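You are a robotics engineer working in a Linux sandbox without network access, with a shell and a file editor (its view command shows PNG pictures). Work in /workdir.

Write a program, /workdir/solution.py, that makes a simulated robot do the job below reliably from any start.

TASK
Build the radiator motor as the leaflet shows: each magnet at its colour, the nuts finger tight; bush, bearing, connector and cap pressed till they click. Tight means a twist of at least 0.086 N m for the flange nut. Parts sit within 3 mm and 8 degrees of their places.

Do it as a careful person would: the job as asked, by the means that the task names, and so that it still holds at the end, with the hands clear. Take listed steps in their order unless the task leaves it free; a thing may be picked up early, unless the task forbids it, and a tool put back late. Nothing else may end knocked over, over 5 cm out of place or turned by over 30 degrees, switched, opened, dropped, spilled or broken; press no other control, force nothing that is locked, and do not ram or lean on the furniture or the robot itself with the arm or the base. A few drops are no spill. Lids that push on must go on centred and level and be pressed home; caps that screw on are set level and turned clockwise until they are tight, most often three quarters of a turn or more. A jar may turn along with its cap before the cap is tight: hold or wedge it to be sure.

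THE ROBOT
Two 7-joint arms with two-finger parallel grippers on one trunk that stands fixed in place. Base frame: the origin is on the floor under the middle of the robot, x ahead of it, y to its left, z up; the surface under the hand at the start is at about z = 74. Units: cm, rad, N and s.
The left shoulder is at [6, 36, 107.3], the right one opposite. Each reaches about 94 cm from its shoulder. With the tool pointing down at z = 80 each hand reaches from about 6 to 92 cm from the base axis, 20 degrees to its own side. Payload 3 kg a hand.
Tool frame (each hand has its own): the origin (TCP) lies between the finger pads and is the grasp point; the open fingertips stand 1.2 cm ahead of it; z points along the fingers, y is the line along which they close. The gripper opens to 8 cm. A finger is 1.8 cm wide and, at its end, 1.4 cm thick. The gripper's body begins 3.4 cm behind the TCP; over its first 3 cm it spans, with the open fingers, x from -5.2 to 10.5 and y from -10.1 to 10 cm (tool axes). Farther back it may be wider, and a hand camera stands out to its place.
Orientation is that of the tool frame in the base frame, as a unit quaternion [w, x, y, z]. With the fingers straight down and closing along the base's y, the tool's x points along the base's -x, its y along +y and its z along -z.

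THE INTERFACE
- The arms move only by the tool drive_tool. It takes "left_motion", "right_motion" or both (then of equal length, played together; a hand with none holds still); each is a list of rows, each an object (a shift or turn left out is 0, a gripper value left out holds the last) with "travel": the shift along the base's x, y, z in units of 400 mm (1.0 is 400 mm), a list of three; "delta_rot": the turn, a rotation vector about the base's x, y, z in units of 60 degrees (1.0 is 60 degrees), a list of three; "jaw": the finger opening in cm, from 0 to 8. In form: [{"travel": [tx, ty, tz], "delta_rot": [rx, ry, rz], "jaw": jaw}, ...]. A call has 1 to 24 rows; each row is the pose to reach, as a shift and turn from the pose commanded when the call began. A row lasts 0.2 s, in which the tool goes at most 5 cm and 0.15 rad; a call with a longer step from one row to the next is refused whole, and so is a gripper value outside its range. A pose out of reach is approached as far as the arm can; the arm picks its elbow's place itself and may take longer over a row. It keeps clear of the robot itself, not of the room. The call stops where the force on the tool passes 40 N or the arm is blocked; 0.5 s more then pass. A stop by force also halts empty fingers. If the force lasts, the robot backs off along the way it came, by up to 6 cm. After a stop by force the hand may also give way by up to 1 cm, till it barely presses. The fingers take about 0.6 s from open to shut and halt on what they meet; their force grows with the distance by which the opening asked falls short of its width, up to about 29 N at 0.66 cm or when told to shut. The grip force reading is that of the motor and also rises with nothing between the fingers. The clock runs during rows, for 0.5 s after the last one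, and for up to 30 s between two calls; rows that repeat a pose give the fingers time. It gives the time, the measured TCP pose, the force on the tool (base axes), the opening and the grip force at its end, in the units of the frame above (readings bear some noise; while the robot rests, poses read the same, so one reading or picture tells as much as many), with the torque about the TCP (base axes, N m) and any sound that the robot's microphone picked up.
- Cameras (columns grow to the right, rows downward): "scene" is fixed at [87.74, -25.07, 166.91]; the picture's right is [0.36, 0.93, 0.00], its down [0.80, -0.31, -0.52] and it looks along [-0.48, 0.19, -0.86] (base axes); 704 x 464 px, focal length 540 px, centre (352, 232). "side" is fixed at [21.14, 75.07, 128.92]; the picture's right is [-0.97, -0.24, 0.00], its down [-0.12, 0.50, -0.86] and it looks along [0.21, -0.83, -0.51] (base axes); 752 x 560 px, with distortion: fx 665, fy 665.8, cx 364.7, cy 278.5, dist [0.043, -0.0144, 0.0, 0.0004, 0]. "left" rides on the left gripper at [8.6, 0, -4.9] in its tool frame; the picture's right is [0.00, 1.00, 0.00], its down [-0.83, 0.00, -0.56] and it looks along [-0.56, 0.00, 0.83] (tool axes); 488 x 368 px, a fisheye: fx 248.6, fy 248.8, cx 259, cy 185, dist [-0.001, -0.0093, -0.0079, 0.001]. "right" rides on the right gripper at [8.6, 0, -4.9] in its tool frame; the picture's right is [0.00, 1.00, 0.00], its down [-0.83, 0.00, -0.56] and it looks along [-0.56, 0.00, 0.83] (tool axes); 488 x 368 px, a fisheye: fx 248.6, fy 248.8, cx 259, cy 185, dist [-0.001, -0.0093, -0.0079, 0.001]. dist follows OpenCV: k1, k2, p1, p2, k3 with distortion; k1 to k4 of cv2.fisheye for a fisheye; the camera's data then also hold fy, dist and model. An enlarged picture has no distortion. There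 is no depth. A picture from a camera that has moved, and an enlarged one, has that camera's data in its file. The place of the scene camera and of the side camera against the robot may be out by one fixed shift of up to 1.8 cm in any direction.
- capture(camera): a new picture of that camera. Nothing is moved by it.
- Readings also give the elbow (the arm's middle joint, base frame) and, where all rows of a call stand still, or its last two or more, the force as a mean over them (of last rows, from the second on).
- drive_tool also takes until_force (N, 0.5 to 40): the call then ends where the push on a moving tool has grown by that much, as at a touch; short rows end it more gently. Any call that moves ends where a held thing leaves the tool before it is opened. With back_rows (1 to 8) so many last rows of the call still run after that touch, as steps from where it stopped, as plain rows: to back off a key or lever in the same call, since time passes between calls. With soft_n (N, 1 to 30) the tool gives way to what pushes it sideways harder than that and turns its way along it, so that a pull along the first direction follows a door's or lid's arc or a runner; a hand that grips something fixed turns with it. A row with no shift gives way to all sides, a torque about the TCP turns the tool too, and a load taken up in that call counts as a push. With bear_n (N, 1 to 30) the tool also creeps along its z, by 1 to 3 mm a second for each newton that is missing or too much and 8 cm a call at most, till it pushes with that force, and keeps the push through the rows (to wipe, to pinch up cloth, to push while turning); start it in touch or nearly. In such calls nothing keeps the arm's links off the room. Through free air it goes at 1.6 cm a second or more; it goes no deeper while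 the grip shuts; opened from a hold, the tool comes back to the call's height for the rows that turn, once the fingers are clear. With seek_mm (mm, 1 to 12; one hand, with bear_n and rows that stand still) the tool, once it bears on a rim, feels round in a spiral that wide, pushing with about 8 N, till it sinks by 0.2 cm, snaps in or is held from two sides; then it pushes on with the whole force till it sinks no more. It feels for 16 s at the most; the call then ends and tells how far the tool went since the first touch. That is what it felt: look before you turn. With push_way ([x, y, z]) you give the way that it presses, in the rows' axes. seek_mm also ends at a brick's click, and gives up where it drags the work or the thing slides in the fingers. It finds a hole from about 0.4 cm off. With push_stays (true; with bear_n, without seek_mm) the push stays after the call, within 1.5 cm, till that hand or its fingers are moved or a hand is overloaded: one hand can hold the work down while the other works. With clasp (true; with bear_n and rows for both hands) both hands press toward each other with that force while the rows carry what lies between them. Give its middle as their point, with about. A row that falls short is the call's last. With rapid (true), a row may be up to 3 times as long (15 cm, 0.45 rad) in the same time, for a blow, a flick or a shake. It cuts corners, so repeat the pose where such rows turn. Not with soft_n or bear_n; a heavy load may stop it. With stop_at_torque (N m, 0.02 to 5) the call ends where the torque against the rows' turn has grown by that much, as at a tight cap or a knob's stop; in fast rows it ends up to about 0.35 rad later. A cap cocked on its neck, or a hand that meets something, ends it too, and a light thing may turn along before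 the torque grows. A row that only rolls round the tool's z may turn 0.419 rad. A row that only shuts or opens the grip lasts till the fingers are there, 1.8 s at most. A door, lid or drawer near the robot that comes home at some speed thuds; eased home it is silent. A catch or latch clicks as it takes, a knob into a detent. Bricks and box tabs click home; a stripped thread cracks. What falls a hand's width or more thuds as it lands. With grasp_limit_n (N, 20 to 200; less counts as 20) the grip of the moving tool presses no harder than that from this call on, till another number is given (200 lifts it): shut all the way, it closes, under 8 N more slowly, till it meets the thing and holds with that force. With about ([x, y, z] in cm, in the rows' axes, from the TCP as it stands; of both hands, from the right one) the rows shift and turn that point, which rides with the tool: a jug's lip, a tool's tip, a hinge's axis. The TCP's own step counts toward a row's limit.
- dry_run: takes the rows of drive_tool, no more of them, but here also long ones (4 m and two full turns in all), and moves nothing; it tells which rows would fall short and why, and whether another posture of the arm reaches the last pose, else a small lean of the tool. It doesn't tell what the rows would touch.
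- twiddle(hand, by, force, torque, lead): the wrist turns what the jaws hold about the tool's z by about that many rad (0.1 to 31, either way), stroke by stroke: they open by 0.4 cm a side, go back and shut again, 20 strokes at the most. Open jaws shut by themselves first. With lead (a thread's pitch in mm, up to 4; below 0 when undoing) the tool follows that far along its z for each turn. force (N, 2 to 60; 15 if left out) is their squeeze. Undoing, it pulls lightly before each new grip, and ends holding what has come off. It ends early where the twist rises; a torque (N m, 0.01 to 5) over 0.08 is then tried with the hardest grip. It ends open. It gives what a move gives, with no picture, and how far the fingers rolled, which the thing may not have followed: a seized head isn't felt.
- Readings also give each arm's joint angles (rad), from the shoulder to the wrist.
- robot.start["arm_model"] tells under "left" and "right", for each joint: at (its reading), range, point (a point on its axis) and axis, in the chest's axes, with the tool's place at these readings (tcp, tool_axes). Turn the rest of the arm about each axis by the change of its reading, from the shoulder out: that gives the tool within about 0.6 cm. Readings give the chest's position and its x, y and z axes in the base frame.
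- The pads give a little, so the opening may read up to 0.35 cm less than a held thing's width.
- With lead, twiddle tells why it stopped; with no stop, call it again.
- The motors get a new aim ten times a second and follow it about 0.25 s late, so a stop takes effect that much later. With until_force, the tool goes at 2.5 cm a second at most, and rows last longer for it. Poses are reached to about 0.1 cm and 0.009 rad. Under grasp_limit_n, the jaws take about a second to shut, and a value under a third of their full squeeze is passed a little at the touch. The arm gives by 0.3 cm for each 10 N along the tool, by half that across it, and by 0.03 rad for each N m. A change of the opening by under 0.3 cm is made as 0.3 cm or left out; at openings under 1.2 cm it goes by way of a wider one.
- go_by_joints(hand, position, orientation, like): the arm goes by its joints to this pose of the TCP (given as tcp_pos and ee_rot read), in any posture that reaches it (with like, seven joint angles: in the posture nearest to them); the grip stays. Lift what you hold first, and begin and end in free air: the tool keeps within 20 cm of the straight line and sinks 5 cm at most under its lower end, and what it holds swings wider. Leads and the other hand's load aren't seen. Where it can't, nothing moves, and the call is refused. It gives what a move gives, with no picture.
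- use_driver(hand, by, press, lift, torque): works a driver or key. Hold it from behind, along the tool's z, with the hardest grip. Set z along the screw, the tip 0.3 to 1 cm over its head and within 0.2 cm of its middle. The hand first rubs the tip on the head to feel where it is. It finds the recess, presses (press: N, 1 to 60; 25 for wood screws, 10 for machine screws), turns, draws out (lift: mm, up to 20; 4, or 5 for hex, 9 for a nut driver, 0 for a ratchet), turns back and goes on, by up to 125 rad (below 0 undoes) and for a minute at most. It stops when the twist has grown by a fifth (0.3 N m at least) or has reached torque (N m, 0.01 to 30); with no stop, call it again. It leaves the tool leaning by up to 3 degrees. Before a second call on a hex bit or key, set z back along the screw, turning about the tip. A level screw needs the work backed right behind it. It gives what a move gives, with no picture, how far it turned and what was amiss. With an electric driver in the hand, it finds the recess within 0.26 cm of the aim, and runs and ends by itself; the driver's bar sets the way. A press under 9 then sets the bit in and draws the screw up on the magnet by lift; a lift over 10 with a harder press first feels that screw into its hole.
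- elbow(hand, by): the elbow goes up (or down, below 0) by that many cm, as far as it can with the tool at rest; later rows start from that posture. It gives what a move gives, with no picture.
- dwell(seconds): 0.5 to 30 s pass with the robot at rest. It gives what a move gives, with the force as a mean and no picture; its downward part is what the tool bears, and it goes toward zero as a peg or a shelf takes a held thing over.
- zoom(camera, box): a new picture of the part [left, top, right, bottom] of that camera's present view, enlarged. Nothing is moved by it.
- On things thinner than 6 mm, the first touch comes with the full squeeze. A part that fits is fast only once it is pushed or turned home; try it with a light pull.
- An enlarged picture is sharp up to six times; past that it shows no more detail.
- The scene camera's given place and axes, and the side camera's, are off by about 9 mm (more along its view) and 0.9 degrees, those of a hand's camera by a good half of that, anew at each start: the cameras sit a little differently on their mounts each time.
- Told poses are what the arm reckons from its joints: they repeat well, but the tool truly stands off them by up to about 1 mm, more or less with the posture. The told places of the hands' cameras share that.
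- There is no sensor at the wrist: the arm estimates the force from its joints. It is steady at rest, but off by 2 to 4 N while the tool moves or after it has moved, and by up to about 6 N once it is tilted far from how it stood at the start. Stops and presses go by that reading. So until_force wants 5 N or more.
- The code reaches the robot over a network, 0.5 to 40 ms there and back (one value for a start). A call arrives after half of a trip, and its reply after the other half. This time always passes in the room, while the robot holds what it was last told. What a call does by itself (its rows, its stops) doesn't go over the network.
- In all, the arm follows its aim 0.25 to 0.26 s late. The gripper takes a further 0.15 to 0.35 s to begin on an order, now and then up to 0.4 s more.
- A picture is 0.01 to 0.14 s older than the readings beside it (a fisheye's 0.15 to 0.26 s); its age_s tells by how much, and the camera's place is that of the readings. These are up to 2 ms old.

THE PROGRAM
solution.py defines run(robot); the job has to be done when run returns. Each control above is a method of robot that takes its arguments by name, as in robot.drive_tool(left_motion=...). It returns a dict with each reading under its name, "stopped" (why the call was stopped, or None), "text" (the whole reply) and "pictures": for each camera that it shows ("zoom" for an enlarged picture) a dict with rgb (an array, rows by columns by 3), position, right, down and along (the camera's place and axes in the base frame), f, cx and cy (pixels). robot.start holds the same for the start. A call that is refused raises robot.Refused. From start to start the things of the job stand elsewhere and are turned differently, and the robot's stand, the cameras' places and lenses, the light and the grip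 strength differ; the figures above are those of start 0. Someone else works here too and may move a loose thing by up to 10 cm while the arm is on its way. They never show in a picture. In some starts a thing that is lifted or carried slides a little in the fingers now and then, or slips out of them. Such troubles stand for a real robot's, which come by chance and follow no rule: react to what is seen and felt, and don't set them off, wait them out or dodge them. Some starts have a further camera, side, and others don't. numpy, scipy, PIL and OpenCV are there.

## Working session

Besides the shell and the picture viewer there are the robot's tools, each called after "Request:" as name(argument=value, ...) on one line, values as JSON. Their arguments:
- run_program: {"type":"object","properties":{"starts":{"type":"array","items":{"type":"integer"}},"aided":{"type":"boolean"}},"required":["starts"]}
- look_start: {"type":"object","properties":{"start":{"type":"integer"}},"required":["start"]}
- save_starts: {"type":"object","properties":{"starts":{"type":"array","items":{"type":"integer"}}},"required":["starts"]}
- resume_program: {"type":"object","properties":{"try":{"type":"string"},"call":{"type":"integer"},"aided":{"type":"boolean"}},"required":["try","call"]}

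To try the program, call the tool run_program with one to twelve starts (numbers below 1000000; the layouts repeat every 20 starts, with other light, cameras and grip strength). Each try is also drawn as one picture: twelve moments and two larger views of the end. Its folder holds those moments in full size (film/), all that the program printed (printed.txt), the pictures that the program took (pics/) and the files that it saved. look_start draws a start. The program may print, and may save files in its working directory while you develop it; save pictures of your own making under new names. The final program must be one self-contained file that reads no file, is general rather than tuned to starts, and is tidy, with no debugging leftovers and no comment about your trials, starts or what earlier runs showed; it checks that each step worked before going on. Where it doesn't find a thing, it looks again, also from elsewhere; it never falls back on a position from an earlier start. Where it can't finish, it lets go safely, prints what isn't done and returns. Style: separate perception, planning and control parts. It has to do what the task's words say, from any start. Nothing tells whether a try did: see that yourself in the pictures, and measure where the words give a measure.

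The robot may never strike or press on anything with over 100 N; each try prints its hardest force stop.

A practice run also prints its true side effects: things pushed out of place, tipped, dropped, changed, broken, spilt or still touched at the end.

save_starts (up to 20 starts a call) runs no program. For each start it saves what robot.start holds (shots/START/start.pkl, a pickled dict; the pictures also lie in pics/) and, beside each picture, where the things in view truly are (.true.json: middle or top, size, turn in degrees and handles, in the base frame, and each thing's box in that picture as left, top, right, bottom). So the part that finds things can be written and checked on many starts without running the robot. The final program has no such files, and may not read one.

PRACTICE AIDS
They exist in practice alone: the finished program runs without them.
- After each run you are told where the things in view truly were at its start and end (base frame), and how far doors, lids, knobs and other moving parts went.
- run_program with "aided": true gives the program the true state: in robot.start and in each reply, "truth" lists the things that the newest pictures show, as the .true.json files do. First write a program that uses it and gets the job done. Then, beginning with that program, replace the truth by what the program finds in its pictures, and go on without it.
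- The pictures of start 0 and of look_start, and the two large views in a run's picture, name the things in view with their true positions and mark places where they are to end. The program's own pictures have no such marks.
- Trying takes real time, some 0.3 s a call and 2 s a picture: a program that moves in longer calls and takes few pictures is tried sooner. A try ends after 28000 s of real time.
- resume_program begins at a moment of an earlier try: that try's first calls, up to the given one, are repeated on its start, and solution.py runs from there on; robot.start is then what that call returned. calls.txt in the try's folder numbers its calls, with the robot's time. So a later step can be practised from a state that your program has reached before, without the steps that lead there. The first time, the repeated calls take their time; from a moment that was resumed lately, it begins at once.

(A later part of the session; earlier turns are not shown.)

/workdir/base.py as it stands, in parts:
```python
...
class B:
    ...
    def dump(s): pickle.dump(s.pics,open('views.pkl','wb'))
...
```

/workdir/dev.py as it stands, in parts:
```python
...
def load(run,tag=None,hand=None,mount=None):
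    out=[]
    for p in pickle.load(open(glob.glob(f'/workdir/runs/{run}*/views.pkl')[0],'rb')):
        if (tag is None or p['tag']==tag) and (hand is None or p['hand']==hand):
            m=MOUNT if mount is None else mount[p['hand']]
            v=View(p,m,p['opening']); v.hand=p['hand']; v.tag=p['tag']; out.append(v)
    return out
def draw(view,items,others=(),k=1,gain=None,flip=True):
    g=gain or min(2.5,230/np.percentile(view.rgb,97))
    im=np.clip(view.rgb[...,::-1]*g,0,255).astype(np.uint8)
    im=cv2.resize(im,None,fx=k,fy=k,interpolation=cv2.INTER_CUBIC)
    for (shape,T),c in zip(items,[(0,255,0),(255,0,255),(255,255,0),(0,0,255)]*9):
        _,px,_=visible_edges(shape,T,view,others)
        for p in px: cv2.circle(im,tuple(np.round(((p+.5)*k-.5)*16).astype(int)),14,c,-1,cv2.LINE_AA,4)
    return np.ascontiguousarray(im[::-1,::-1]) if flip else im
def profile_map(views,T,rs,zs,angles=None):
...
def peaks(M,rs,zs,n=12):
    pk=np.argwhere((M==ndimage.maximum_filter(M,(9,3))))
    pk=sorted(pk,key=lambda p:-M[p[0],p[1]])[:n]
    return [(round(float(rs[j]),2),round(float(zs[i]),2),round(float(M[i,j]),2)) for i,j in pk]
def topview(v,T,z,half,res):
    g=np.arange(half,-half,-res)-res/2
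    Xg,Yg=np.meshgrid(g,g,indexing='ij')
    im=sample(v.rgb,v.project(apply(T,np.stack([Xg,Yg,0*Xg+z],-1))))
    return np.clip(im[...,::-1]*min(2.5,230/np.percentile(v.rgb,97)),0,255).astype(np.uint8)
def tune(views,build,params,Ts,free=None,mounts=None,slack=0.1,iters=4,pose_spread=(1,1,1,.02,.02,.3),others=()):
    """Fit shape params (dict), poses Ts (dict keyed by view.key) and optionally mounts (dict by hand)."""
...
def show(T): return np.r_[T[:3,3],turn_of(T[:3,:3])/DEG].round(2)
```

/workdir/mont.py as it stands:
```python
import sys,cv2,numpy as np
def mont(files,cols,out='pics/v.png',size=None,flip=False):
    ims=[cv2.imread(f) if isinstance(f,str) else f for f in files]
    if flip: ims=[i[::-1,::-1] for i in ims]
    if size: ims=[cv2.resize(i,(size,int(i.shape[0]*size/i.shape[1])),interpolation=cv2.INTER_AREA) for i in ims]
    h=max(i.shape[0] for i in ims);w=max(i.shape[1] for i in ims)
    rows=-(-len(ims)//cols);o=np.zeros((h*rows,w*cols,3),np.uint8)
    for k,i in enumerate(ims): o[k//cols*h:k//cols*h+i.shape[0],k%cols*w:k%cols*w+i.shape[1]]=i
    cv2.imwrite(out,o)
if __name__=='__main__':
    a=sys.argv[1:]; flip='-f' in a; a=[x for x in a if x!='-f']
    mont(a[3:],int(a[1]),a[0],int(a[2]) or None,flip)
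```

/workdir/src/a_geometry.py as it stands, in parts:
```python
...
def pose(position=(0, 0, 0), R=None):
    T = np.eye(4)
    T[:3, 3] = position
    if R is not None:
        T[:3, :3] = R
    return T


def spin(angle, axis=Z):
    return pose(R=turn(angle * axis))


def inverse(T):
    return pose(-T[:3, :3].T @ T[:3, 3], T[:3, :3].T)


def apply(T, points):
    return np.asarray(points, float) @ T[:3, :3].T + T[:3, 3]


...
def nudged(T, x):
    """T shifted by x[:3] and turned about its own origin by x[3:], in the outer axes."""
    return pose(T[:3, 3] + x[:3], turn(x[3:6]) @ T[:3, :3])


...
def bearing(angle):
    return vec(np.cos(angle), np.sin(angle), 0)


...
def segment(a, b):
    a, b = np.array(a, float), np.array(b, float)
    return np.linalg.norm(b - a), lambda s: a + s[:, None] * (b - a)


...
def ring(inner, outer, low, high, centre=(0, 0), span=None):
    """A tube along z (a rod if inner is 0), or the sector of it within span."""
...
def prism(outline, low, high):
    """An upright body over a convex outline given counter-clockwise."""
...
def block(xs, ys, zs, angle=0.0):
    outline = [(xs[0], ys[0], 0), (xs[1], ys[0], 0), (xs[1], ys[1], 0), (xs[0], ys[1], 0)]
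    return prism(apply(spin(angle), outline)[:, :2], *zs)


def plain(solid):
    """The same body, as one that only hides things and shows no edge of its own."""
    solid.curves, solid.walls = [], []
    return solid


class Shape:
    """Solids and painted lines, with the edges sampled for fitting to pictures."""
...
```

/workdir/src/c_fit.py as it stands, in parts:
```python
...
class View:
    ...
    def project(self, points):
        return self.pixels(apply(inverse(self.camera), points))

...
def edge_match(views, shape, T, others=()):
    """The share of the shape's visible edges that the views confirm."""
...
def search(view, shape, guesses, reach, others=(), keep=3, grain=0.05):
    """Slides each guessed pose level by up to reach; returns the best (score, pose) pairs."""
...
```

View /workdir/pics/v.png

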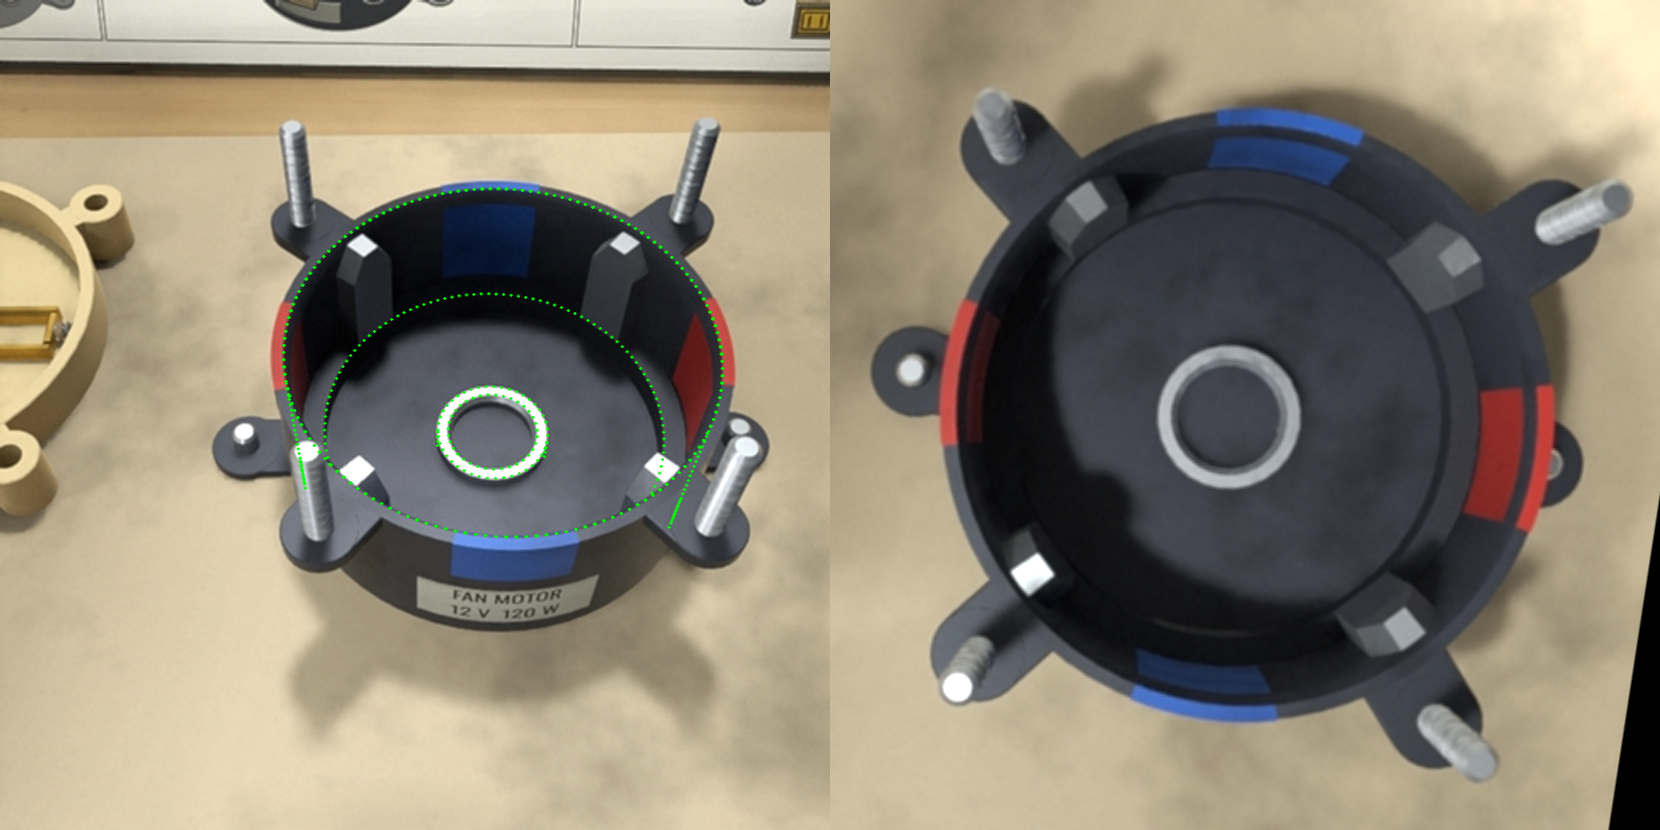

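```bash
cd /workdir; cat > t1.py <<'E'
from dev import *
V=load('004','cal')+load('007','house')
for v in V: v.key=v.hand
M,Ts=pickle.load(open('cal0.pkl','rb'))
Ts={'right':pose((52.13,-1.87,74.9)),'left':pose((52.11,-2.04,74.9))}
M['left']=nudged(M['left'],vec(.2,0,-.3,0,0,0))
def H(ri,ro,h,a,b,zr,zf,rl,zl,R,a1,a2,sr,st,er,et,eh,fR,fr,fh,mk,pr,ph,zb):
    S=[ring(ri,ro,zb,h),ring(a,b,zf,zr),plain(ring(0,ri,0,zf)),ring(rl,ri+.01,zf,zl)]
    for an in (a1,-a1,a2,-a2):
        c=(R*bearing(an))[:2]; S+=[ring(0,sr,eh,st,c),ring(0,er,eh-et,eh,c,(an-np.pi/2,an+np.pi/2)),plain(block((ro-.1,R+.01),(-er,er),(eh-et,eh),an))]
    for s in (1,-1): S+=[ring(0,fr,zb,fh,(0,s*fR)),plain(block((ro-.1,fR),(-fr,fr),(0,fh),s*np.pi/2)),ring(0,pr,fh,ph,(0,s*fR))]
    L=[segment(ri*bearing(k*np.pi/2+s*mk)+(h+.01)*Z,ro*bearing(k*np.pi/2+s*mk)+(h+.01)*Z) for k in range(4) for s in (1,-1)]
    return Shape(S,L,spacing=.12)
p=dict(ri=4.83,ro=5.1,h=4.42,a=1.0,b=1.3,zr=.8,zf=.3,rl=4.2,zl=1.2,R=6.1,a1=50*DEG,a2=140*DEG,sr=.3,st=7.2,er=.8,et=.25,eh=4.42,fR=6.3,fr=.8,fh=.25,mk=14*DEG,pr=.25,ph=.8,zb=0)
fr=[k for k in p if k not in('zb','zf')]
p=tune(V,H,p,Ts,fr,mounts=M,slack=.2,iters=3,pose_spread=(1,1,1,.01,.01,.02))
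p=tune(V,H,p,Ts,fr,mounts=M,slack=.1,iters=6,pose_spread=(1,1,1,.01,.01,.02));print(p,p['a1']/DEG,p['a2']/DEG)
for h in M: print(h,show(Ts[h]),show(M[h]@inverse(MOUNT))[3:],M[h][:3,3])
for v in V:
    T,m=fit([v],H(**p),Ts[v.key],twist=(0,0,0),slack=.06); print(v.hand,(T-Ts[v.key])[:3,3].round(2),round(m,2),end=' | ')
pickle.dump((M,Ts),open('cal1.pkl','wb'))
mont([draw(V[i],[(H(**p),Ts[V[i].key])],k=1.7) for i in (17,19)],2)
E
time python3 t1.py
```

```text
{'ri': 4.829, 'ro': 5.086, 'h': 4.106, 'a': 1.111, 'b': 1.375, 'zr': 0.523, 'zf': 0.3, 'rl': 4.173, 'zl': 0.902, 'R': 5.978, 'a1': 0.873, 'a2': 2.443, 'sr': 0.294, 'st': 6.857, 'er': 0.789, 'et': 0.335, 'eh': 4.09, 'fR': 6.197, 'fr': 0.887, 'fh': -0.014, 'mk': 0.246, 'pr': 0.27, 'ph': 0.573, 'zb': 0.0} 50.019215514920866 139.97358935046012
right [52.14 -1.86 75.28 -0.05 -0.04 -0.34] [0.01 0.05 0.64] [ 8.269  0.11  -4.889]
left [52.12 -2.04 75.13 -0.02 -0.1   0.01] [-0.45 -0.25  0.23] [ 8.325 -0.222 -4.089]
right [-0.01 -0.01 -0.02] 0.74 | right [-0.01  0.   -0.01] 0.73 | right [-0.02  0.01  0.05] 0.75 | right [-0.04 -0.06 -0.04] 0.71 | right [-0.02  0.03 -0.03] 0.73 | right [-0.01 -0.   -0.03] 0.68 | right [-0.01 -0.01  0.01] 0.71 | right [0.01 0.01 0.05] 0.73 | left [-0.01  0.01  0.02] 0.77 | left [-0.   -0.03  0.04] 0.74 | left [ 0.   -0.03  0.01] 0.71 | left [-0.02 -0.01 -0.02] 0.73 | left [-0.01 -0.    0.02] 0.76 | left [0.02 0.06 0.  ] 0.7 | left [ 0.02 -0.03 -0.01] 0.72 | left [0.01 0.06 0.1 ] 0.74 | right [-0.03 -0.01  0.15] 0.24 | right [0.03 0.02 0.03] 0.72 | right [ 0.03 -0.04 -0.05] 0.76 | right [ 0.03 -0.    0.01] 0.71 | left [ 0.    0.02 -0.03] 0.78 | left [ 0.01 -0.01  0.  ] 0.72 | left [-0.01  0.    0.02] 0.75 | left [ 0.01 -0.01 -0.02] 0.72 | 
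real	0m25.957s
user	0m26.912s
sys	0m0.380s
```

View /workdir/pics/v.png

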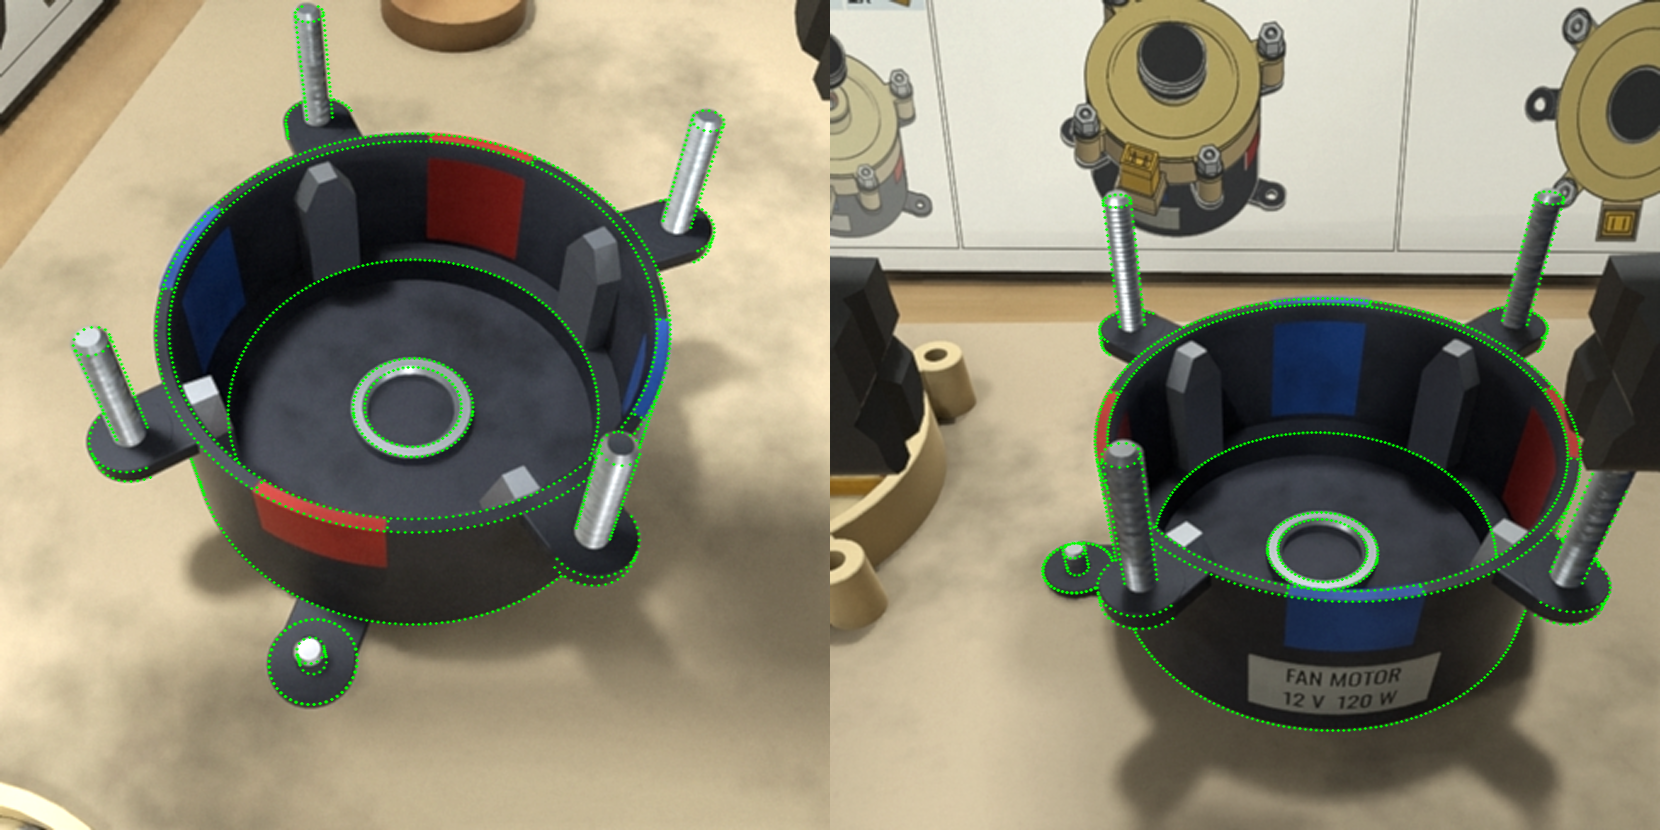

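```bash
cd /workdir; cat > t1.py <<'E'
from dev import *
import dev
M,_=pickle.load(open('cal1.pkl','rb'))
V=load('004','fing',mount=M); V=[v for v in V if v.opening<5]
class No:
    def hides(s,p,e): return np.zeros(len(p),bool)
dev.fingers=lambda o:No()
ims=[]
for v in V:
    o=v.opening/2
    S=Shape([block((-.9,.9),(o,o+.85),(-1,1.2)),block((-.9,.9),(-o-.85,-o),(-1,1.2))],spacing=.08)
    ims.append(draw(v,[(S,v.tool)],k=1.5,flip=False,gain=2)[:560])
mont(ims,2)
E
time python3 t1.py
```

```text
real	0m0.419s
user	0m0.525s
sys	0m0.069s
```

View /workdir/pics/v.png

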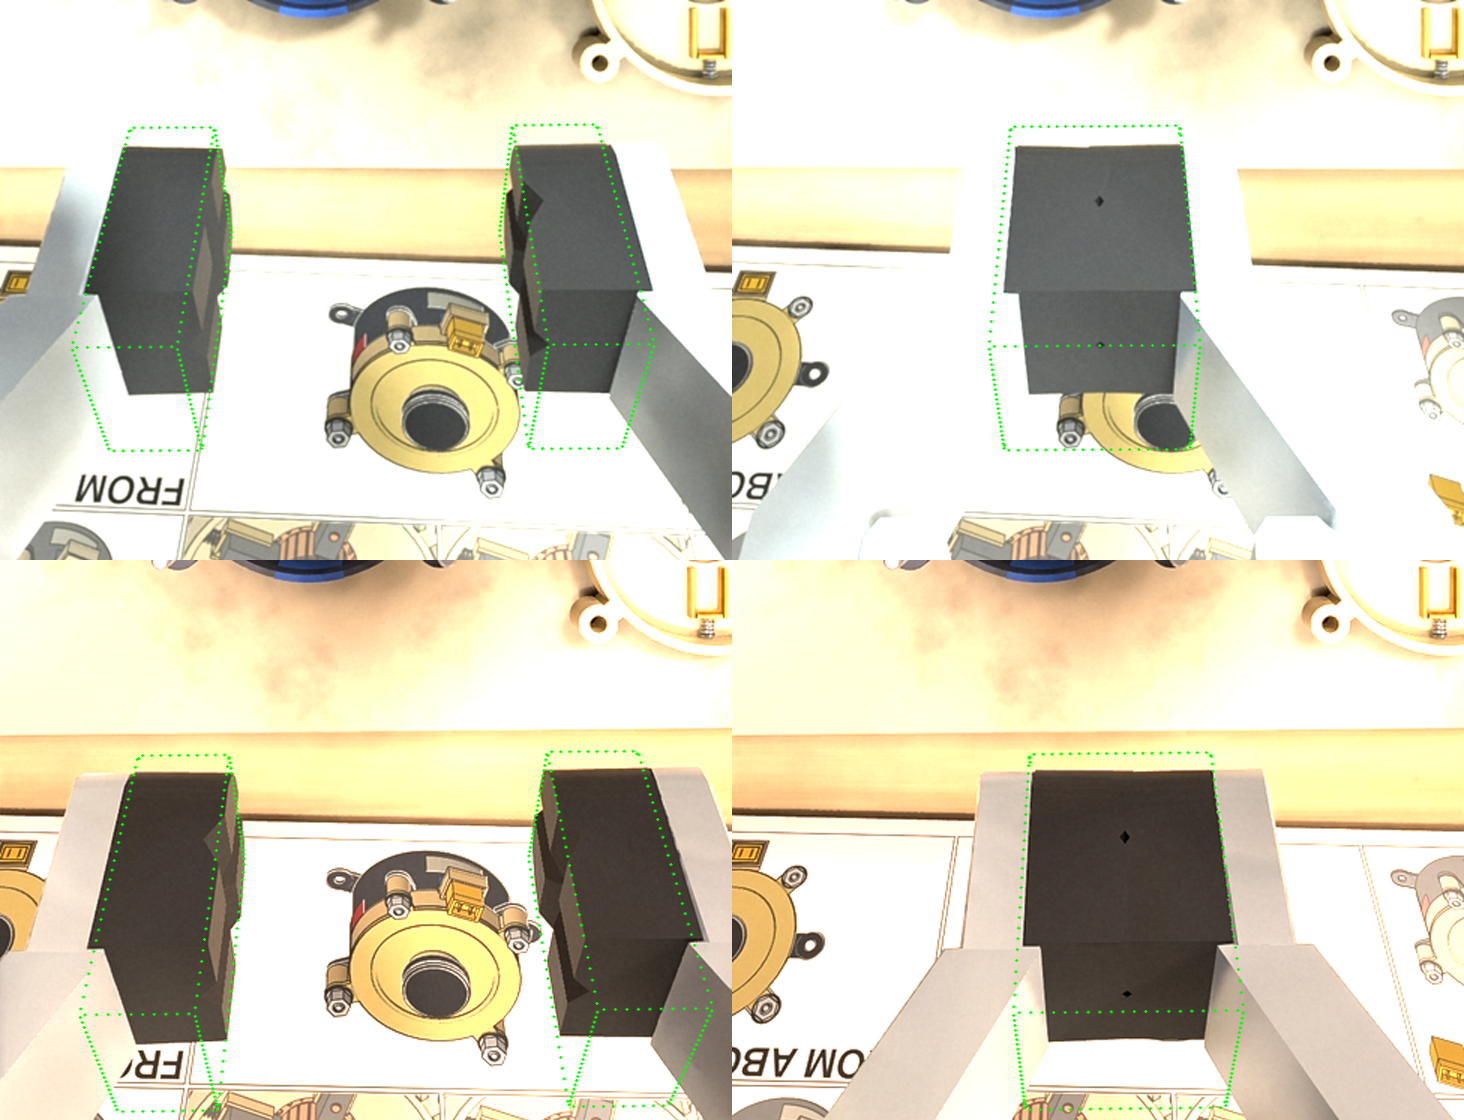

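```bash
cd /workdir; cat > t1.py <<'E'
from dev import *
import dev
M,_=pickle.load(open('cal1.pkl','rb'))
V=load('004','fing',mount=M); V=[v for v in V if v.opening<5]
from scipy.optimize import least_squares
# hand-read corners (1.5x pictures): tip near edge L/R, rear near edge L/R, rear far edge L/R
obs={0:[((125,148),(610,146)),((86,292),(651,290)),((129,394),(609,390))],1:[((1016-732,147),(1181-732,146)),((1004-732,292),(1196-732,291)),((1029-732,394),(1173-732,392))],
2:[((133,772-560),(651,769-560)),((89,946-560),(701,938-560)),((137,1043-560),(654,1036-560))],3:[((1036-732,771-560),(1212-732,770-560)),((1024-732,942-560),(1231-732,940-560)),((1049-732,1041-560),(1208-732,1040-560))]}
for hand,(a,b) in (('right',(0,1)),('left',(2,3))):
  for k in range(3):
    def res(x):
        r=[]
        for i in (a,b):
            v=V[i]
            for s,o in zip((-1,1),obs[i][k]):
                r+=list(v.project(apply(v.tool,(x[0],x[3]+s*(v.opening/2+x[2]),x[1])))-((np.array(o)+.5)/1.5-.5))
        return r
    o=least_squares(res,[.9,0,.8,0]);print(hand,k,o.x,np.abs(o.fun).max().round(1))
V=load('007',mount=M)
guess=dict(bearing=(63.8,-29,74.9),cap=(43.1,-47.5,74),bush=(37.6,-40.8,74),spacer=(31.3,-32.4,74),nut=(39.1,-18,74.9),arm=(33.7,-7,74),shield=(59.5,30,74.9),plate=(54.5,13.5,74.9),disc=(55.7,-18,74.9))
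S0=dict(bearing=[ring(.5,1.3,0,.8)],cap=[ring(0,1.95,0,1.)],bush=[ring(.55,1,0,1)],spacer=[ring(.55,.85,0,.6)],nut=[ring(0,.8,0,.1),ring(0.32,.33,.1,.9),plain(ring(.33,.62,0,.9))],arm=[ring(0,4,1,3.2),ring(0,1.3,3.2,5.4),ring(0,.5,5.4,7)],shield=[ring(0,5.1,0,.2),ring(.85,1.6,.2,1.6)],plate=[ring(4.8,5.1,0,1.6),ring(1.7,4.8,0,.2)],disc=[ring(.55,2.5,0,1)])
Ts={}
for n,g in guess.items():
    W=[v for v in V if v.tag==n]; S=Shape(S0[n],spacing=.1)
    s,T=search(W[0],S,[pose(g)],.8)[0]; T,m=fit(W[:1],S,T,shift=(1,1,0),twist=(0,0,0)); T,m=fit(W,S,T,shift=(1,1,0),twist=(0,0,0),slack=.05)
    big=n in('arm','shield','plate'); rs=np.arange(.2,5.6 if big else 2.7,.01); zs=np.arange(-.3,7.5 if n=='arm' else 2.2,.02)
    print(n,show(T)[:3],round(m,2),peaks(profile_map(W,T,rs,zs),rs,zs,14)); Ts[n]=T
pickle.dump(Ts,open('T007.pkl','wb'))
E
time python3 t1.py
```

```text
right 0 [1.247 0.669 0.771 0.044] 0.6
right 1 [ 1.286 -0.772  0.77   0.052] 0.6
right 2 [-0.228 -0.825  0.641  0.045] 0.8
left 0 [1.292 0.744 0.767 0.022] 0.6
left 1 [ 1.349 -0.721  0.762 -0.001] 0.9
left 2 [-0.242 -0.743  0.662  0.027] 0.8
bearing [ 63.87 -28.87  74.9 ] 0.52 [(0.73, 0.84, 0.52), (0.69, 0.86, 0.5), (1.06, 0.86, 0.5), (0.56, 0.86, 0.45), (0.51, 0.8, 0.44), (1.23, 0.88, 0.41), (0.63, 0.94, 0.4), (0.64, 0.76, 0.4), (1.29, 0.8, 0.37), (1.12, 0.76, 0.32), (0.59, 0.68, 0.3), (1.13, 0.96, 0.29), (1.25, 0.74, 0.28), (1.2, 0.64, 0.27)]
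cap [ 43.04 -47.55  74.  ] 0.47 [(1.97, 1.0, 0.45), (2.01, 0.94, 0.44), (1.96, 0.02, 0.31), (1.89, 1.14, 0.3), (1.85, 1.2, 0.28), (2.06, 0.32, 0.28), (2.08, 0.16, 0.27), (2.13, -0.22, 0.24), (2.23, 0.68, 0.22), (2.19, 0.74, 0.2), (1.98, 1.24, 0.19), (2.29, 0.6, 0.18), (2.36, 0.52, 0.17), (1.96, 1.42, 0.17)]
bush [ 37.65 -40.69  74.  ] 0.44 [(0.99, 1.0, 0.37), (0.64, 1.1, 0.37), (0.5, 0.96, 0.36), (0.5, 0.84, 0.35), (0.92, 1.08, 0.35), (0.51, 0.22, 0.33), (0.94, 0.92, 0.31), (0.49, 1.1, 0.3), (0.66, 0.7, 0.29), (0.51, 0.06, 0.28), (0.64, 0.96, 0.28), (1.06, 0.04, 0.28), (0.98, 0.14, 0.28), (0.95, 0.7, 0.26)]
spacer [ 31.32 -32.2   74.  ] 0.53 [(0.85, 0.62, 0.41), (0.52, 0.56, 0.39), (0.55, 0.08, 0.31), (0.45, 0.38, 0.3), (0.85, 0.08, 0.27), (0.87, 0.04, 0.25), (0.9, 0.2, 0.24), (0.87, 0.24, 0.24), (0.45, 0.8, 0.2), (0.47, -0.04, 0.2), (0.58, -0.28, 0.19), (0.53, 1.16, 0.18), (0.68, 0.3, 0.18), (0.83, -0.24, 0.18)]
nut [ 39.22 -17.81  74.9 ] 0.44 [(0.33, 0.96, 0.33), (0.34, -0.26, 0.24), (0.78, 0.06, 0.23), (0.34, 0.08, 0.23), (0.34, -0.08, 0.22), (0.79, 0.18, 0.22), (0.33, 0.44, 0.22), (0.33, 0.68, 0.22), (0.67, 0.12, 0.19), (0.29, 1.42, 0.19), (0.69, 0.14, 0.19), (0.32, 1.36, 0.18), (0.21, 1.06, 0.18), (0.47, 1.1, 0.18)]
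arm [33.7 -6.8 74. ] 0.24 [(1.3, 5.54, 0.52), (0.43, 7.1, 0.39), (0.46, 6.98, 0.38), (0.51, 7.02, 0.38), (3.99, 3.5, 0.35), (0.58, -0.16, 0.31), (0.49, 5.6, 0.31), (1.42, 4.28, 0.31), (1.48, 5.72, 0.27), (0.52, 2.68, 0.27), (0.54, 2.56, 0.26), (0.67, -0.1, 0.26), (1.48, 1.72, 0.26), (0.69, -0.14, 0.26)]
shield [59.74 30.09 74.9 ] 0.39 [(0.88, 1.52, 0.65), (1.58, 1.54, 0.43), (5.04, 0.2, 0.35), (0.94, 0.6, 0.34), (5.1, 0.18, 0.33), (3.75, 0.08, 0.29), (1.25, 1.12, 0.28), (1.69, 0.28, 0.28), (3.68, 0.0, 0.28), (3.63, 0.04, 0.27), (0.59, 1.12, 0.27), (3.68, 0.16, 0.26), (1.66, 0.56, 0.26), (0.85, 2.02, 0.25)]
plate [55.5  13.43 74.9 ] 0.31 [(1.73, 0.36, 0.45), (4.92, 1.44, 0.43), (4.65, 1.68, 0.42), (1.7, 0.2, 0.42), (4.98, 1.66, 0.39), (4.6, 0.32, 0.33), (4.56, 0.4, 0.32), (1.88, 0.02, 0.32), (4.34, 1.94, 0.31), (4.3, 1.98, 0.3), (5.13, 1.48, 0.29), (5.16, 1.14, 0.29), (5.18, 1.42, 0.29), (5.22, 1.3, 0.28)]
disc [ 56.18 -17.65  74.9 ] 0.19 [(0.42, 1.0, 0.26), (0.54, 1.08, 0.26), (0.61, 1.12, 0.26), (0.63, 1.18, 0.26), (0.56, 1.06, 0.26), (0.63, 0.92, 0.24), (0.61, 0.76, 0.23), (0.57, 1.3, 0.22), (2.5, 1.2, 0.18), (2.43, 0.86, 0.17), (0.45, 0.5, 0.17), (2.3, 1.06, 0.17), (0.25, 0.8, 0.16), (2.52, 0.78, 0.16)]
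real	0m38.899s
user	0m37.326s
sys	0m0.532s
```

```bash
cd /workdir; cat > t1.py <<'E'
from dev import *
M,_=pickle.load(open('cal1.pkl','rb'));Ts=pickle.load(open('T007.pkl','rb'))
V=load('007',mount=M)
W=[v for v in V if v.tag=='plate']
def grid(im,half,res):
    for k in range(-int(half),int(half)+1):
        p=int(round((half-k)/res)); 
        for q in range(-int(half),int(half)+1): cv2.drawMarker(im,(p,int(round((half-q)/res))),(0,255,0) if k*q else (255,0,0),cv2.MARKER_CROSS,5)
    return im
a=grid(topview(W[0],Ts['plate'],1.2,8,.02),8,.02)
b=np.clip(cv2.resize(W[3].rgb[::-1,::-1,::-1][150:430,100:380],(800,800),interpolation=cv2.INTER_CUBIC),0,255).astype(np.uint8)
mont([a,b],2)
E
time python3 t1.py
```

```text
real	0m0.696s
user	0m0.555s
sys	0m0.284s
```

View /workdir/pics/v.png

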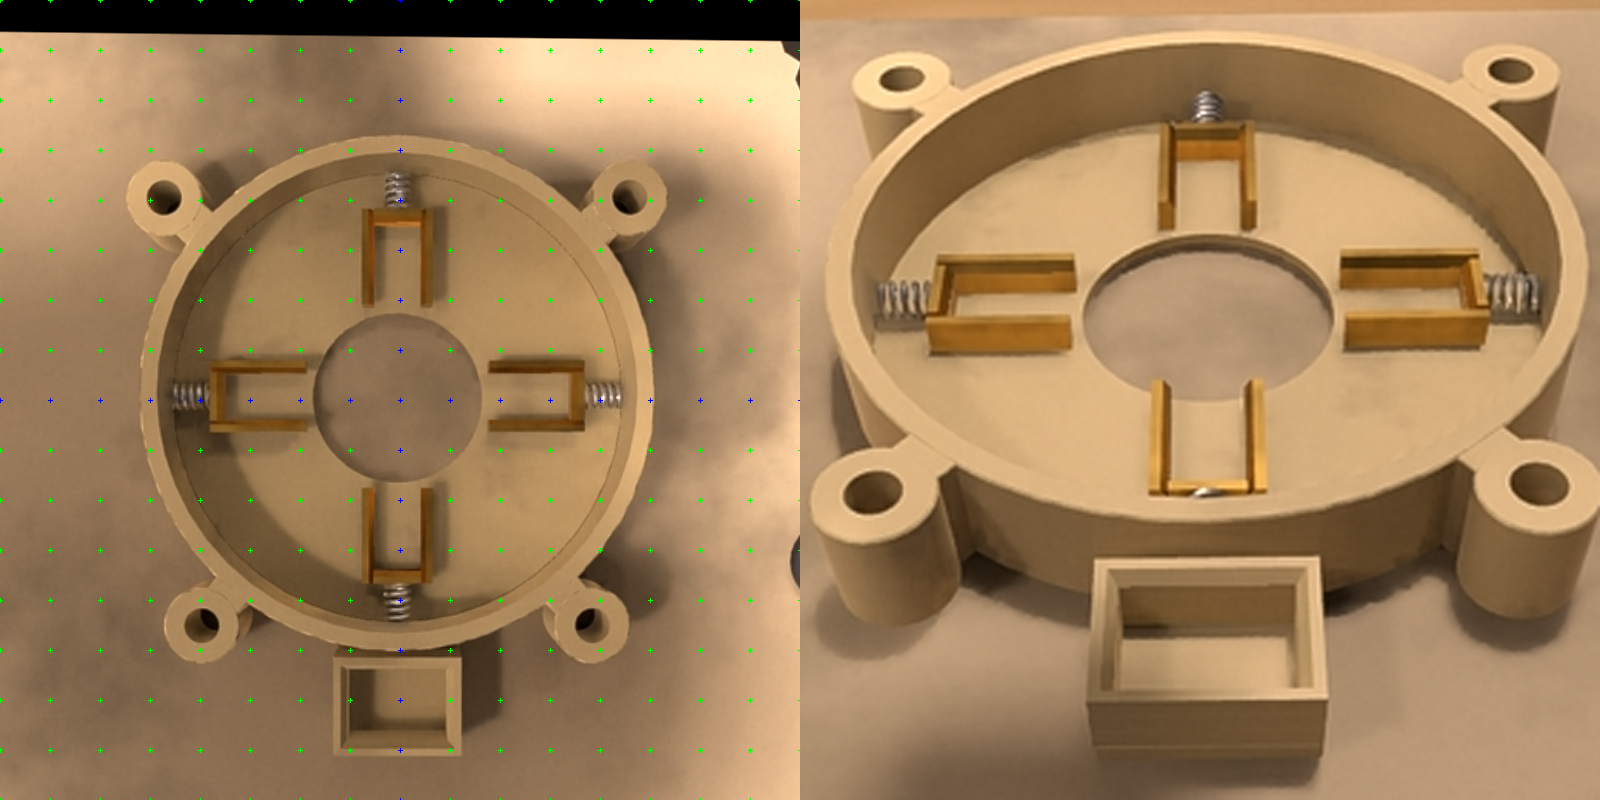

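```bash
cd /workdir; cat > t1.py <<'E'
from dev import *
M,_=pickle.load(open('cal1.pkl','rb'));Ts=pickle.load(open('T007.pkl','rb'))
V=load('007',mount=M)
for v in V: v.key=0
ST=[a*DEG for a in (50,-50,140,-140)]
def plate(ri=4.65,ro=4.98,h=1.6,rh=1.72,zf=.3,er=.75,eh=.35,R=6.0,h0=1.88,h1=3.8,hw=.7,hi=.6,hz=.8,s0=-7.13,s1=-5.2,sw=1.28,sz=1.2,st=.15,zb=0):
    S=[ring(ri,ro,zb,h),ring(rh,ri+.01,zb,zf),block((s0,s1),(-sw,sw),(0,sz))]
    S+=[ring(eh,er,zb,h,(R*bearing(a))[:2]) for a in ST]+[plain(block((ro-.1,R-.6),(-.35,.35),(0,h),a)) for a in ST]
    for k in range(4):
        S+=[block((h0,h1),(hi,hw),(zf,hz),k*np.pi/2),block((h0,h1),(-hw,-hi),(zf,hz),k*np.pi/2),block((h1-.12,h1),(-hi,hi),(zf,hz),k*np.pi/2)]
    c=[(s0+st,-sw+st,sz),(s1-st,-sw+st,sz),(s1-st,sw-st,sz),(s0+st,sw-st,sz)]
    return Shape(S,[segment(c[i-1],c[i]) for i in range(4)],spacing=.12)
def shield(ro=5.04,t=.15,br=1.6,bh=1.5,bi=.88,er=.75,eh=.35,R=6.0):
    S=[ring(bi,ro,0,t),ring(bi,br,t,bh)]+[ring(eh,er,0,t,(R*bearing(a))[:2]) for a in ST]+[plain(block((ro-.1,R-.5),(-.55,.55),(0,t),a)) for a in ST]
    return Shape(S,spacing=.12)
def arm(rc=4.,c0=1.4,c1=3.4,rm=1.4,m0=4.2,m1=5.45,ri=1.3,rs=.5,ch=.07):
    return Shape([ring(0,rc,c0,c1),plain(ring(0,2.,c1,m0-.1)),ring(0,rm,m0,m1-.05),ring(0,ri,m1-.05,m1),ring(0,rs,m1,7-ch),ring(0,rs-ch,7-ch,7)],spacing=.12)
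def magnet(ri=4.2,ro=4.7,h=2.9,a=.62):
    return Shape([ring(ri,ro,0,h,(-4.05,0),(-a,a))])
def brush(l=1.05,w=.45,h=1.05,r=.18,d=.05): return Shape([block((-l,l),(-w,w),(0,h)),ring(0,r,h,h+d)],spacing=.05)
def conn(l=1.3,w=1.,h=1.4): return Shape([block((-l,l),(-w,w),(0,h))],spacing=.06)
def nut(R=.75,f=.8,t=.12,h=.9,r=.33): return Shape([prism([(R*bearing(k*np.pi/3))[:2] for k in range(6)],t,h),ring(0,f,0,t)],[arc(r,h)],spacing=.05)
def cap(r=2.,h=.95,c=.07): return Shape([ring(0,r,0,h-c),ring(0,r-c,h-c,h)],spacing=.08)
Ts.update(magnet=pose((40.7,22.5,74.9)),brush=pose((53.6,-22.1,74.9)),conn=pose((33,-13.,74)))
import inspect
ims=[]
for n,B,per in (('plate',plate,360),('shield',shield,360),('arm',arm,3),('magnet',magnet,360),('brush',brush,180),('conn',conn,180),('nut',nut,60),('cap',cap,3)):
    W=[v for v in V if v.tag==n]; p={k:q.default for k,q in inspect.signature(B).parameters.items()}
    T=Ts[n]
    s,T=search(W[0],B(**p),[T@spin(a*DEG) for a in range(0,per,3)],.8)[0]; T,m=fit(W,B(**p),T,twist=(0,0,.1))
    D={0:T}; p=tune(W,B,p,D,slack=.08,iters=4,pose_spread=(1,1,.1,.002,.002,.1 if per>3 else 1e-3))
    print(n,show(D[0]),p,round(edge_match(W,B(**p),D[0]),2)); ims.append(draw(W[2],[(B(**p),D[0])]))
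mont(ims,4,size=440)
E
time python3 t1.py
```

```text
plate [55.59 13.47 74.96 -0.16 -0.22  0.2 ] {'ri': 4.692, 'ro': 5.037, 'h': 1.523, 'rh': 1.777, 'zf': 0.225, 'er': 0.731, 'eh': 0.33, 'R': 5.94, 'h0': 1.831, 'h1': 3.82, 'hw': 0.723, 'hi': 0.587, 'hz': 0.734, 's0': -7.229, 's1': -5.264, 'sw': 1.289, 'sz': 1.132, 'st': 0.154, 'zb': -0.061} 0.62
shield [59.67 30.04 75.16  0.06  0.06 26.06] {'ro': 5.049, 't': 0.0, 'br': 1.612, 'bh': 1.313, 'bi': 0.874, 'er': 0.822, 'eh': 0.333, 'R': 5.963} 0.48
arm [33.74 -6.83 74.11 -0.14 -0.14  0.05] {'rc': 3.969, 'c0': 1.43, 'c1': 3.418, 'rm': 1.365, 'm0': 4.004, 'm1': 5.419, 'ri': 1.302, 'rs': 0.496, 'ch': 0.101} 0.4
magnet [ 40.64  22.43  74.85  -0.22  -0.16 -89.95] {'ri': 4.2, 'ro': 4.708, 'h': 2.867, 'a': 0.62} 0.66
brush [ 53.62 -22.1   75.07  -0.33  -0.37 163.73] {'l': 1.006, 'w': 0.441, 'h': 1.043, 'r': 0.197, 'd': 0.063} 0.58
conn [ 33.03 -13.21  74.09  -0.04   0.26  88.97] {'l': 1.269, 'w': 0.973, 'h': 1.419} 0.46
nut [ 39.1  -17.85  75.07   0.11   0.14  -0.01] {'R': 0.695, 'f': 0.776, 't': 0.086, 'h': 0.876, 'r': 0.328} 0.63Traceback (most recent call last):
  File "/workdir/t1.py", line 31, in <module>
    D={0:T}; p=tune(W,B,p,D,slack=.08,iters=4,pose_spread=(1,1,.1,.002,.002,.1 if per>3 else 1e-3))
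               ~~~~^^^^^^^^^^^^^^^^^^^^^^^^^^^^^^^^^^^^^^^^^^^^^^^^^^^^^^^^^^^^^^^^^^^^^^^^^^^^^^^^
  File "/workdir/dev.py", line 67, in tune
    sc=v.scale(T[:3,3]); o,s=edge_candidates(v,px,nr,int(max(4,2*stage*sc)))
                             ~~~~~~~~~~~~~~~^^^^^^^^^^^^^^^^^^^^^^^^^^^^^^^^
  File "ALL", line 334, in edge_candidates
  File "ALL", line 334, in <genexpr>
  File "ALL", line 301, in sample
cv2.error: OpenCV(4.12.0) /io/opencv/modules/imgproc/src/imgwarp.cpp:1703: error: (-215:Assertion failed) !_map1.empty() in function 'remap'


real	0m9.803s
user	0m9.979s
sys	0m0.392s
```

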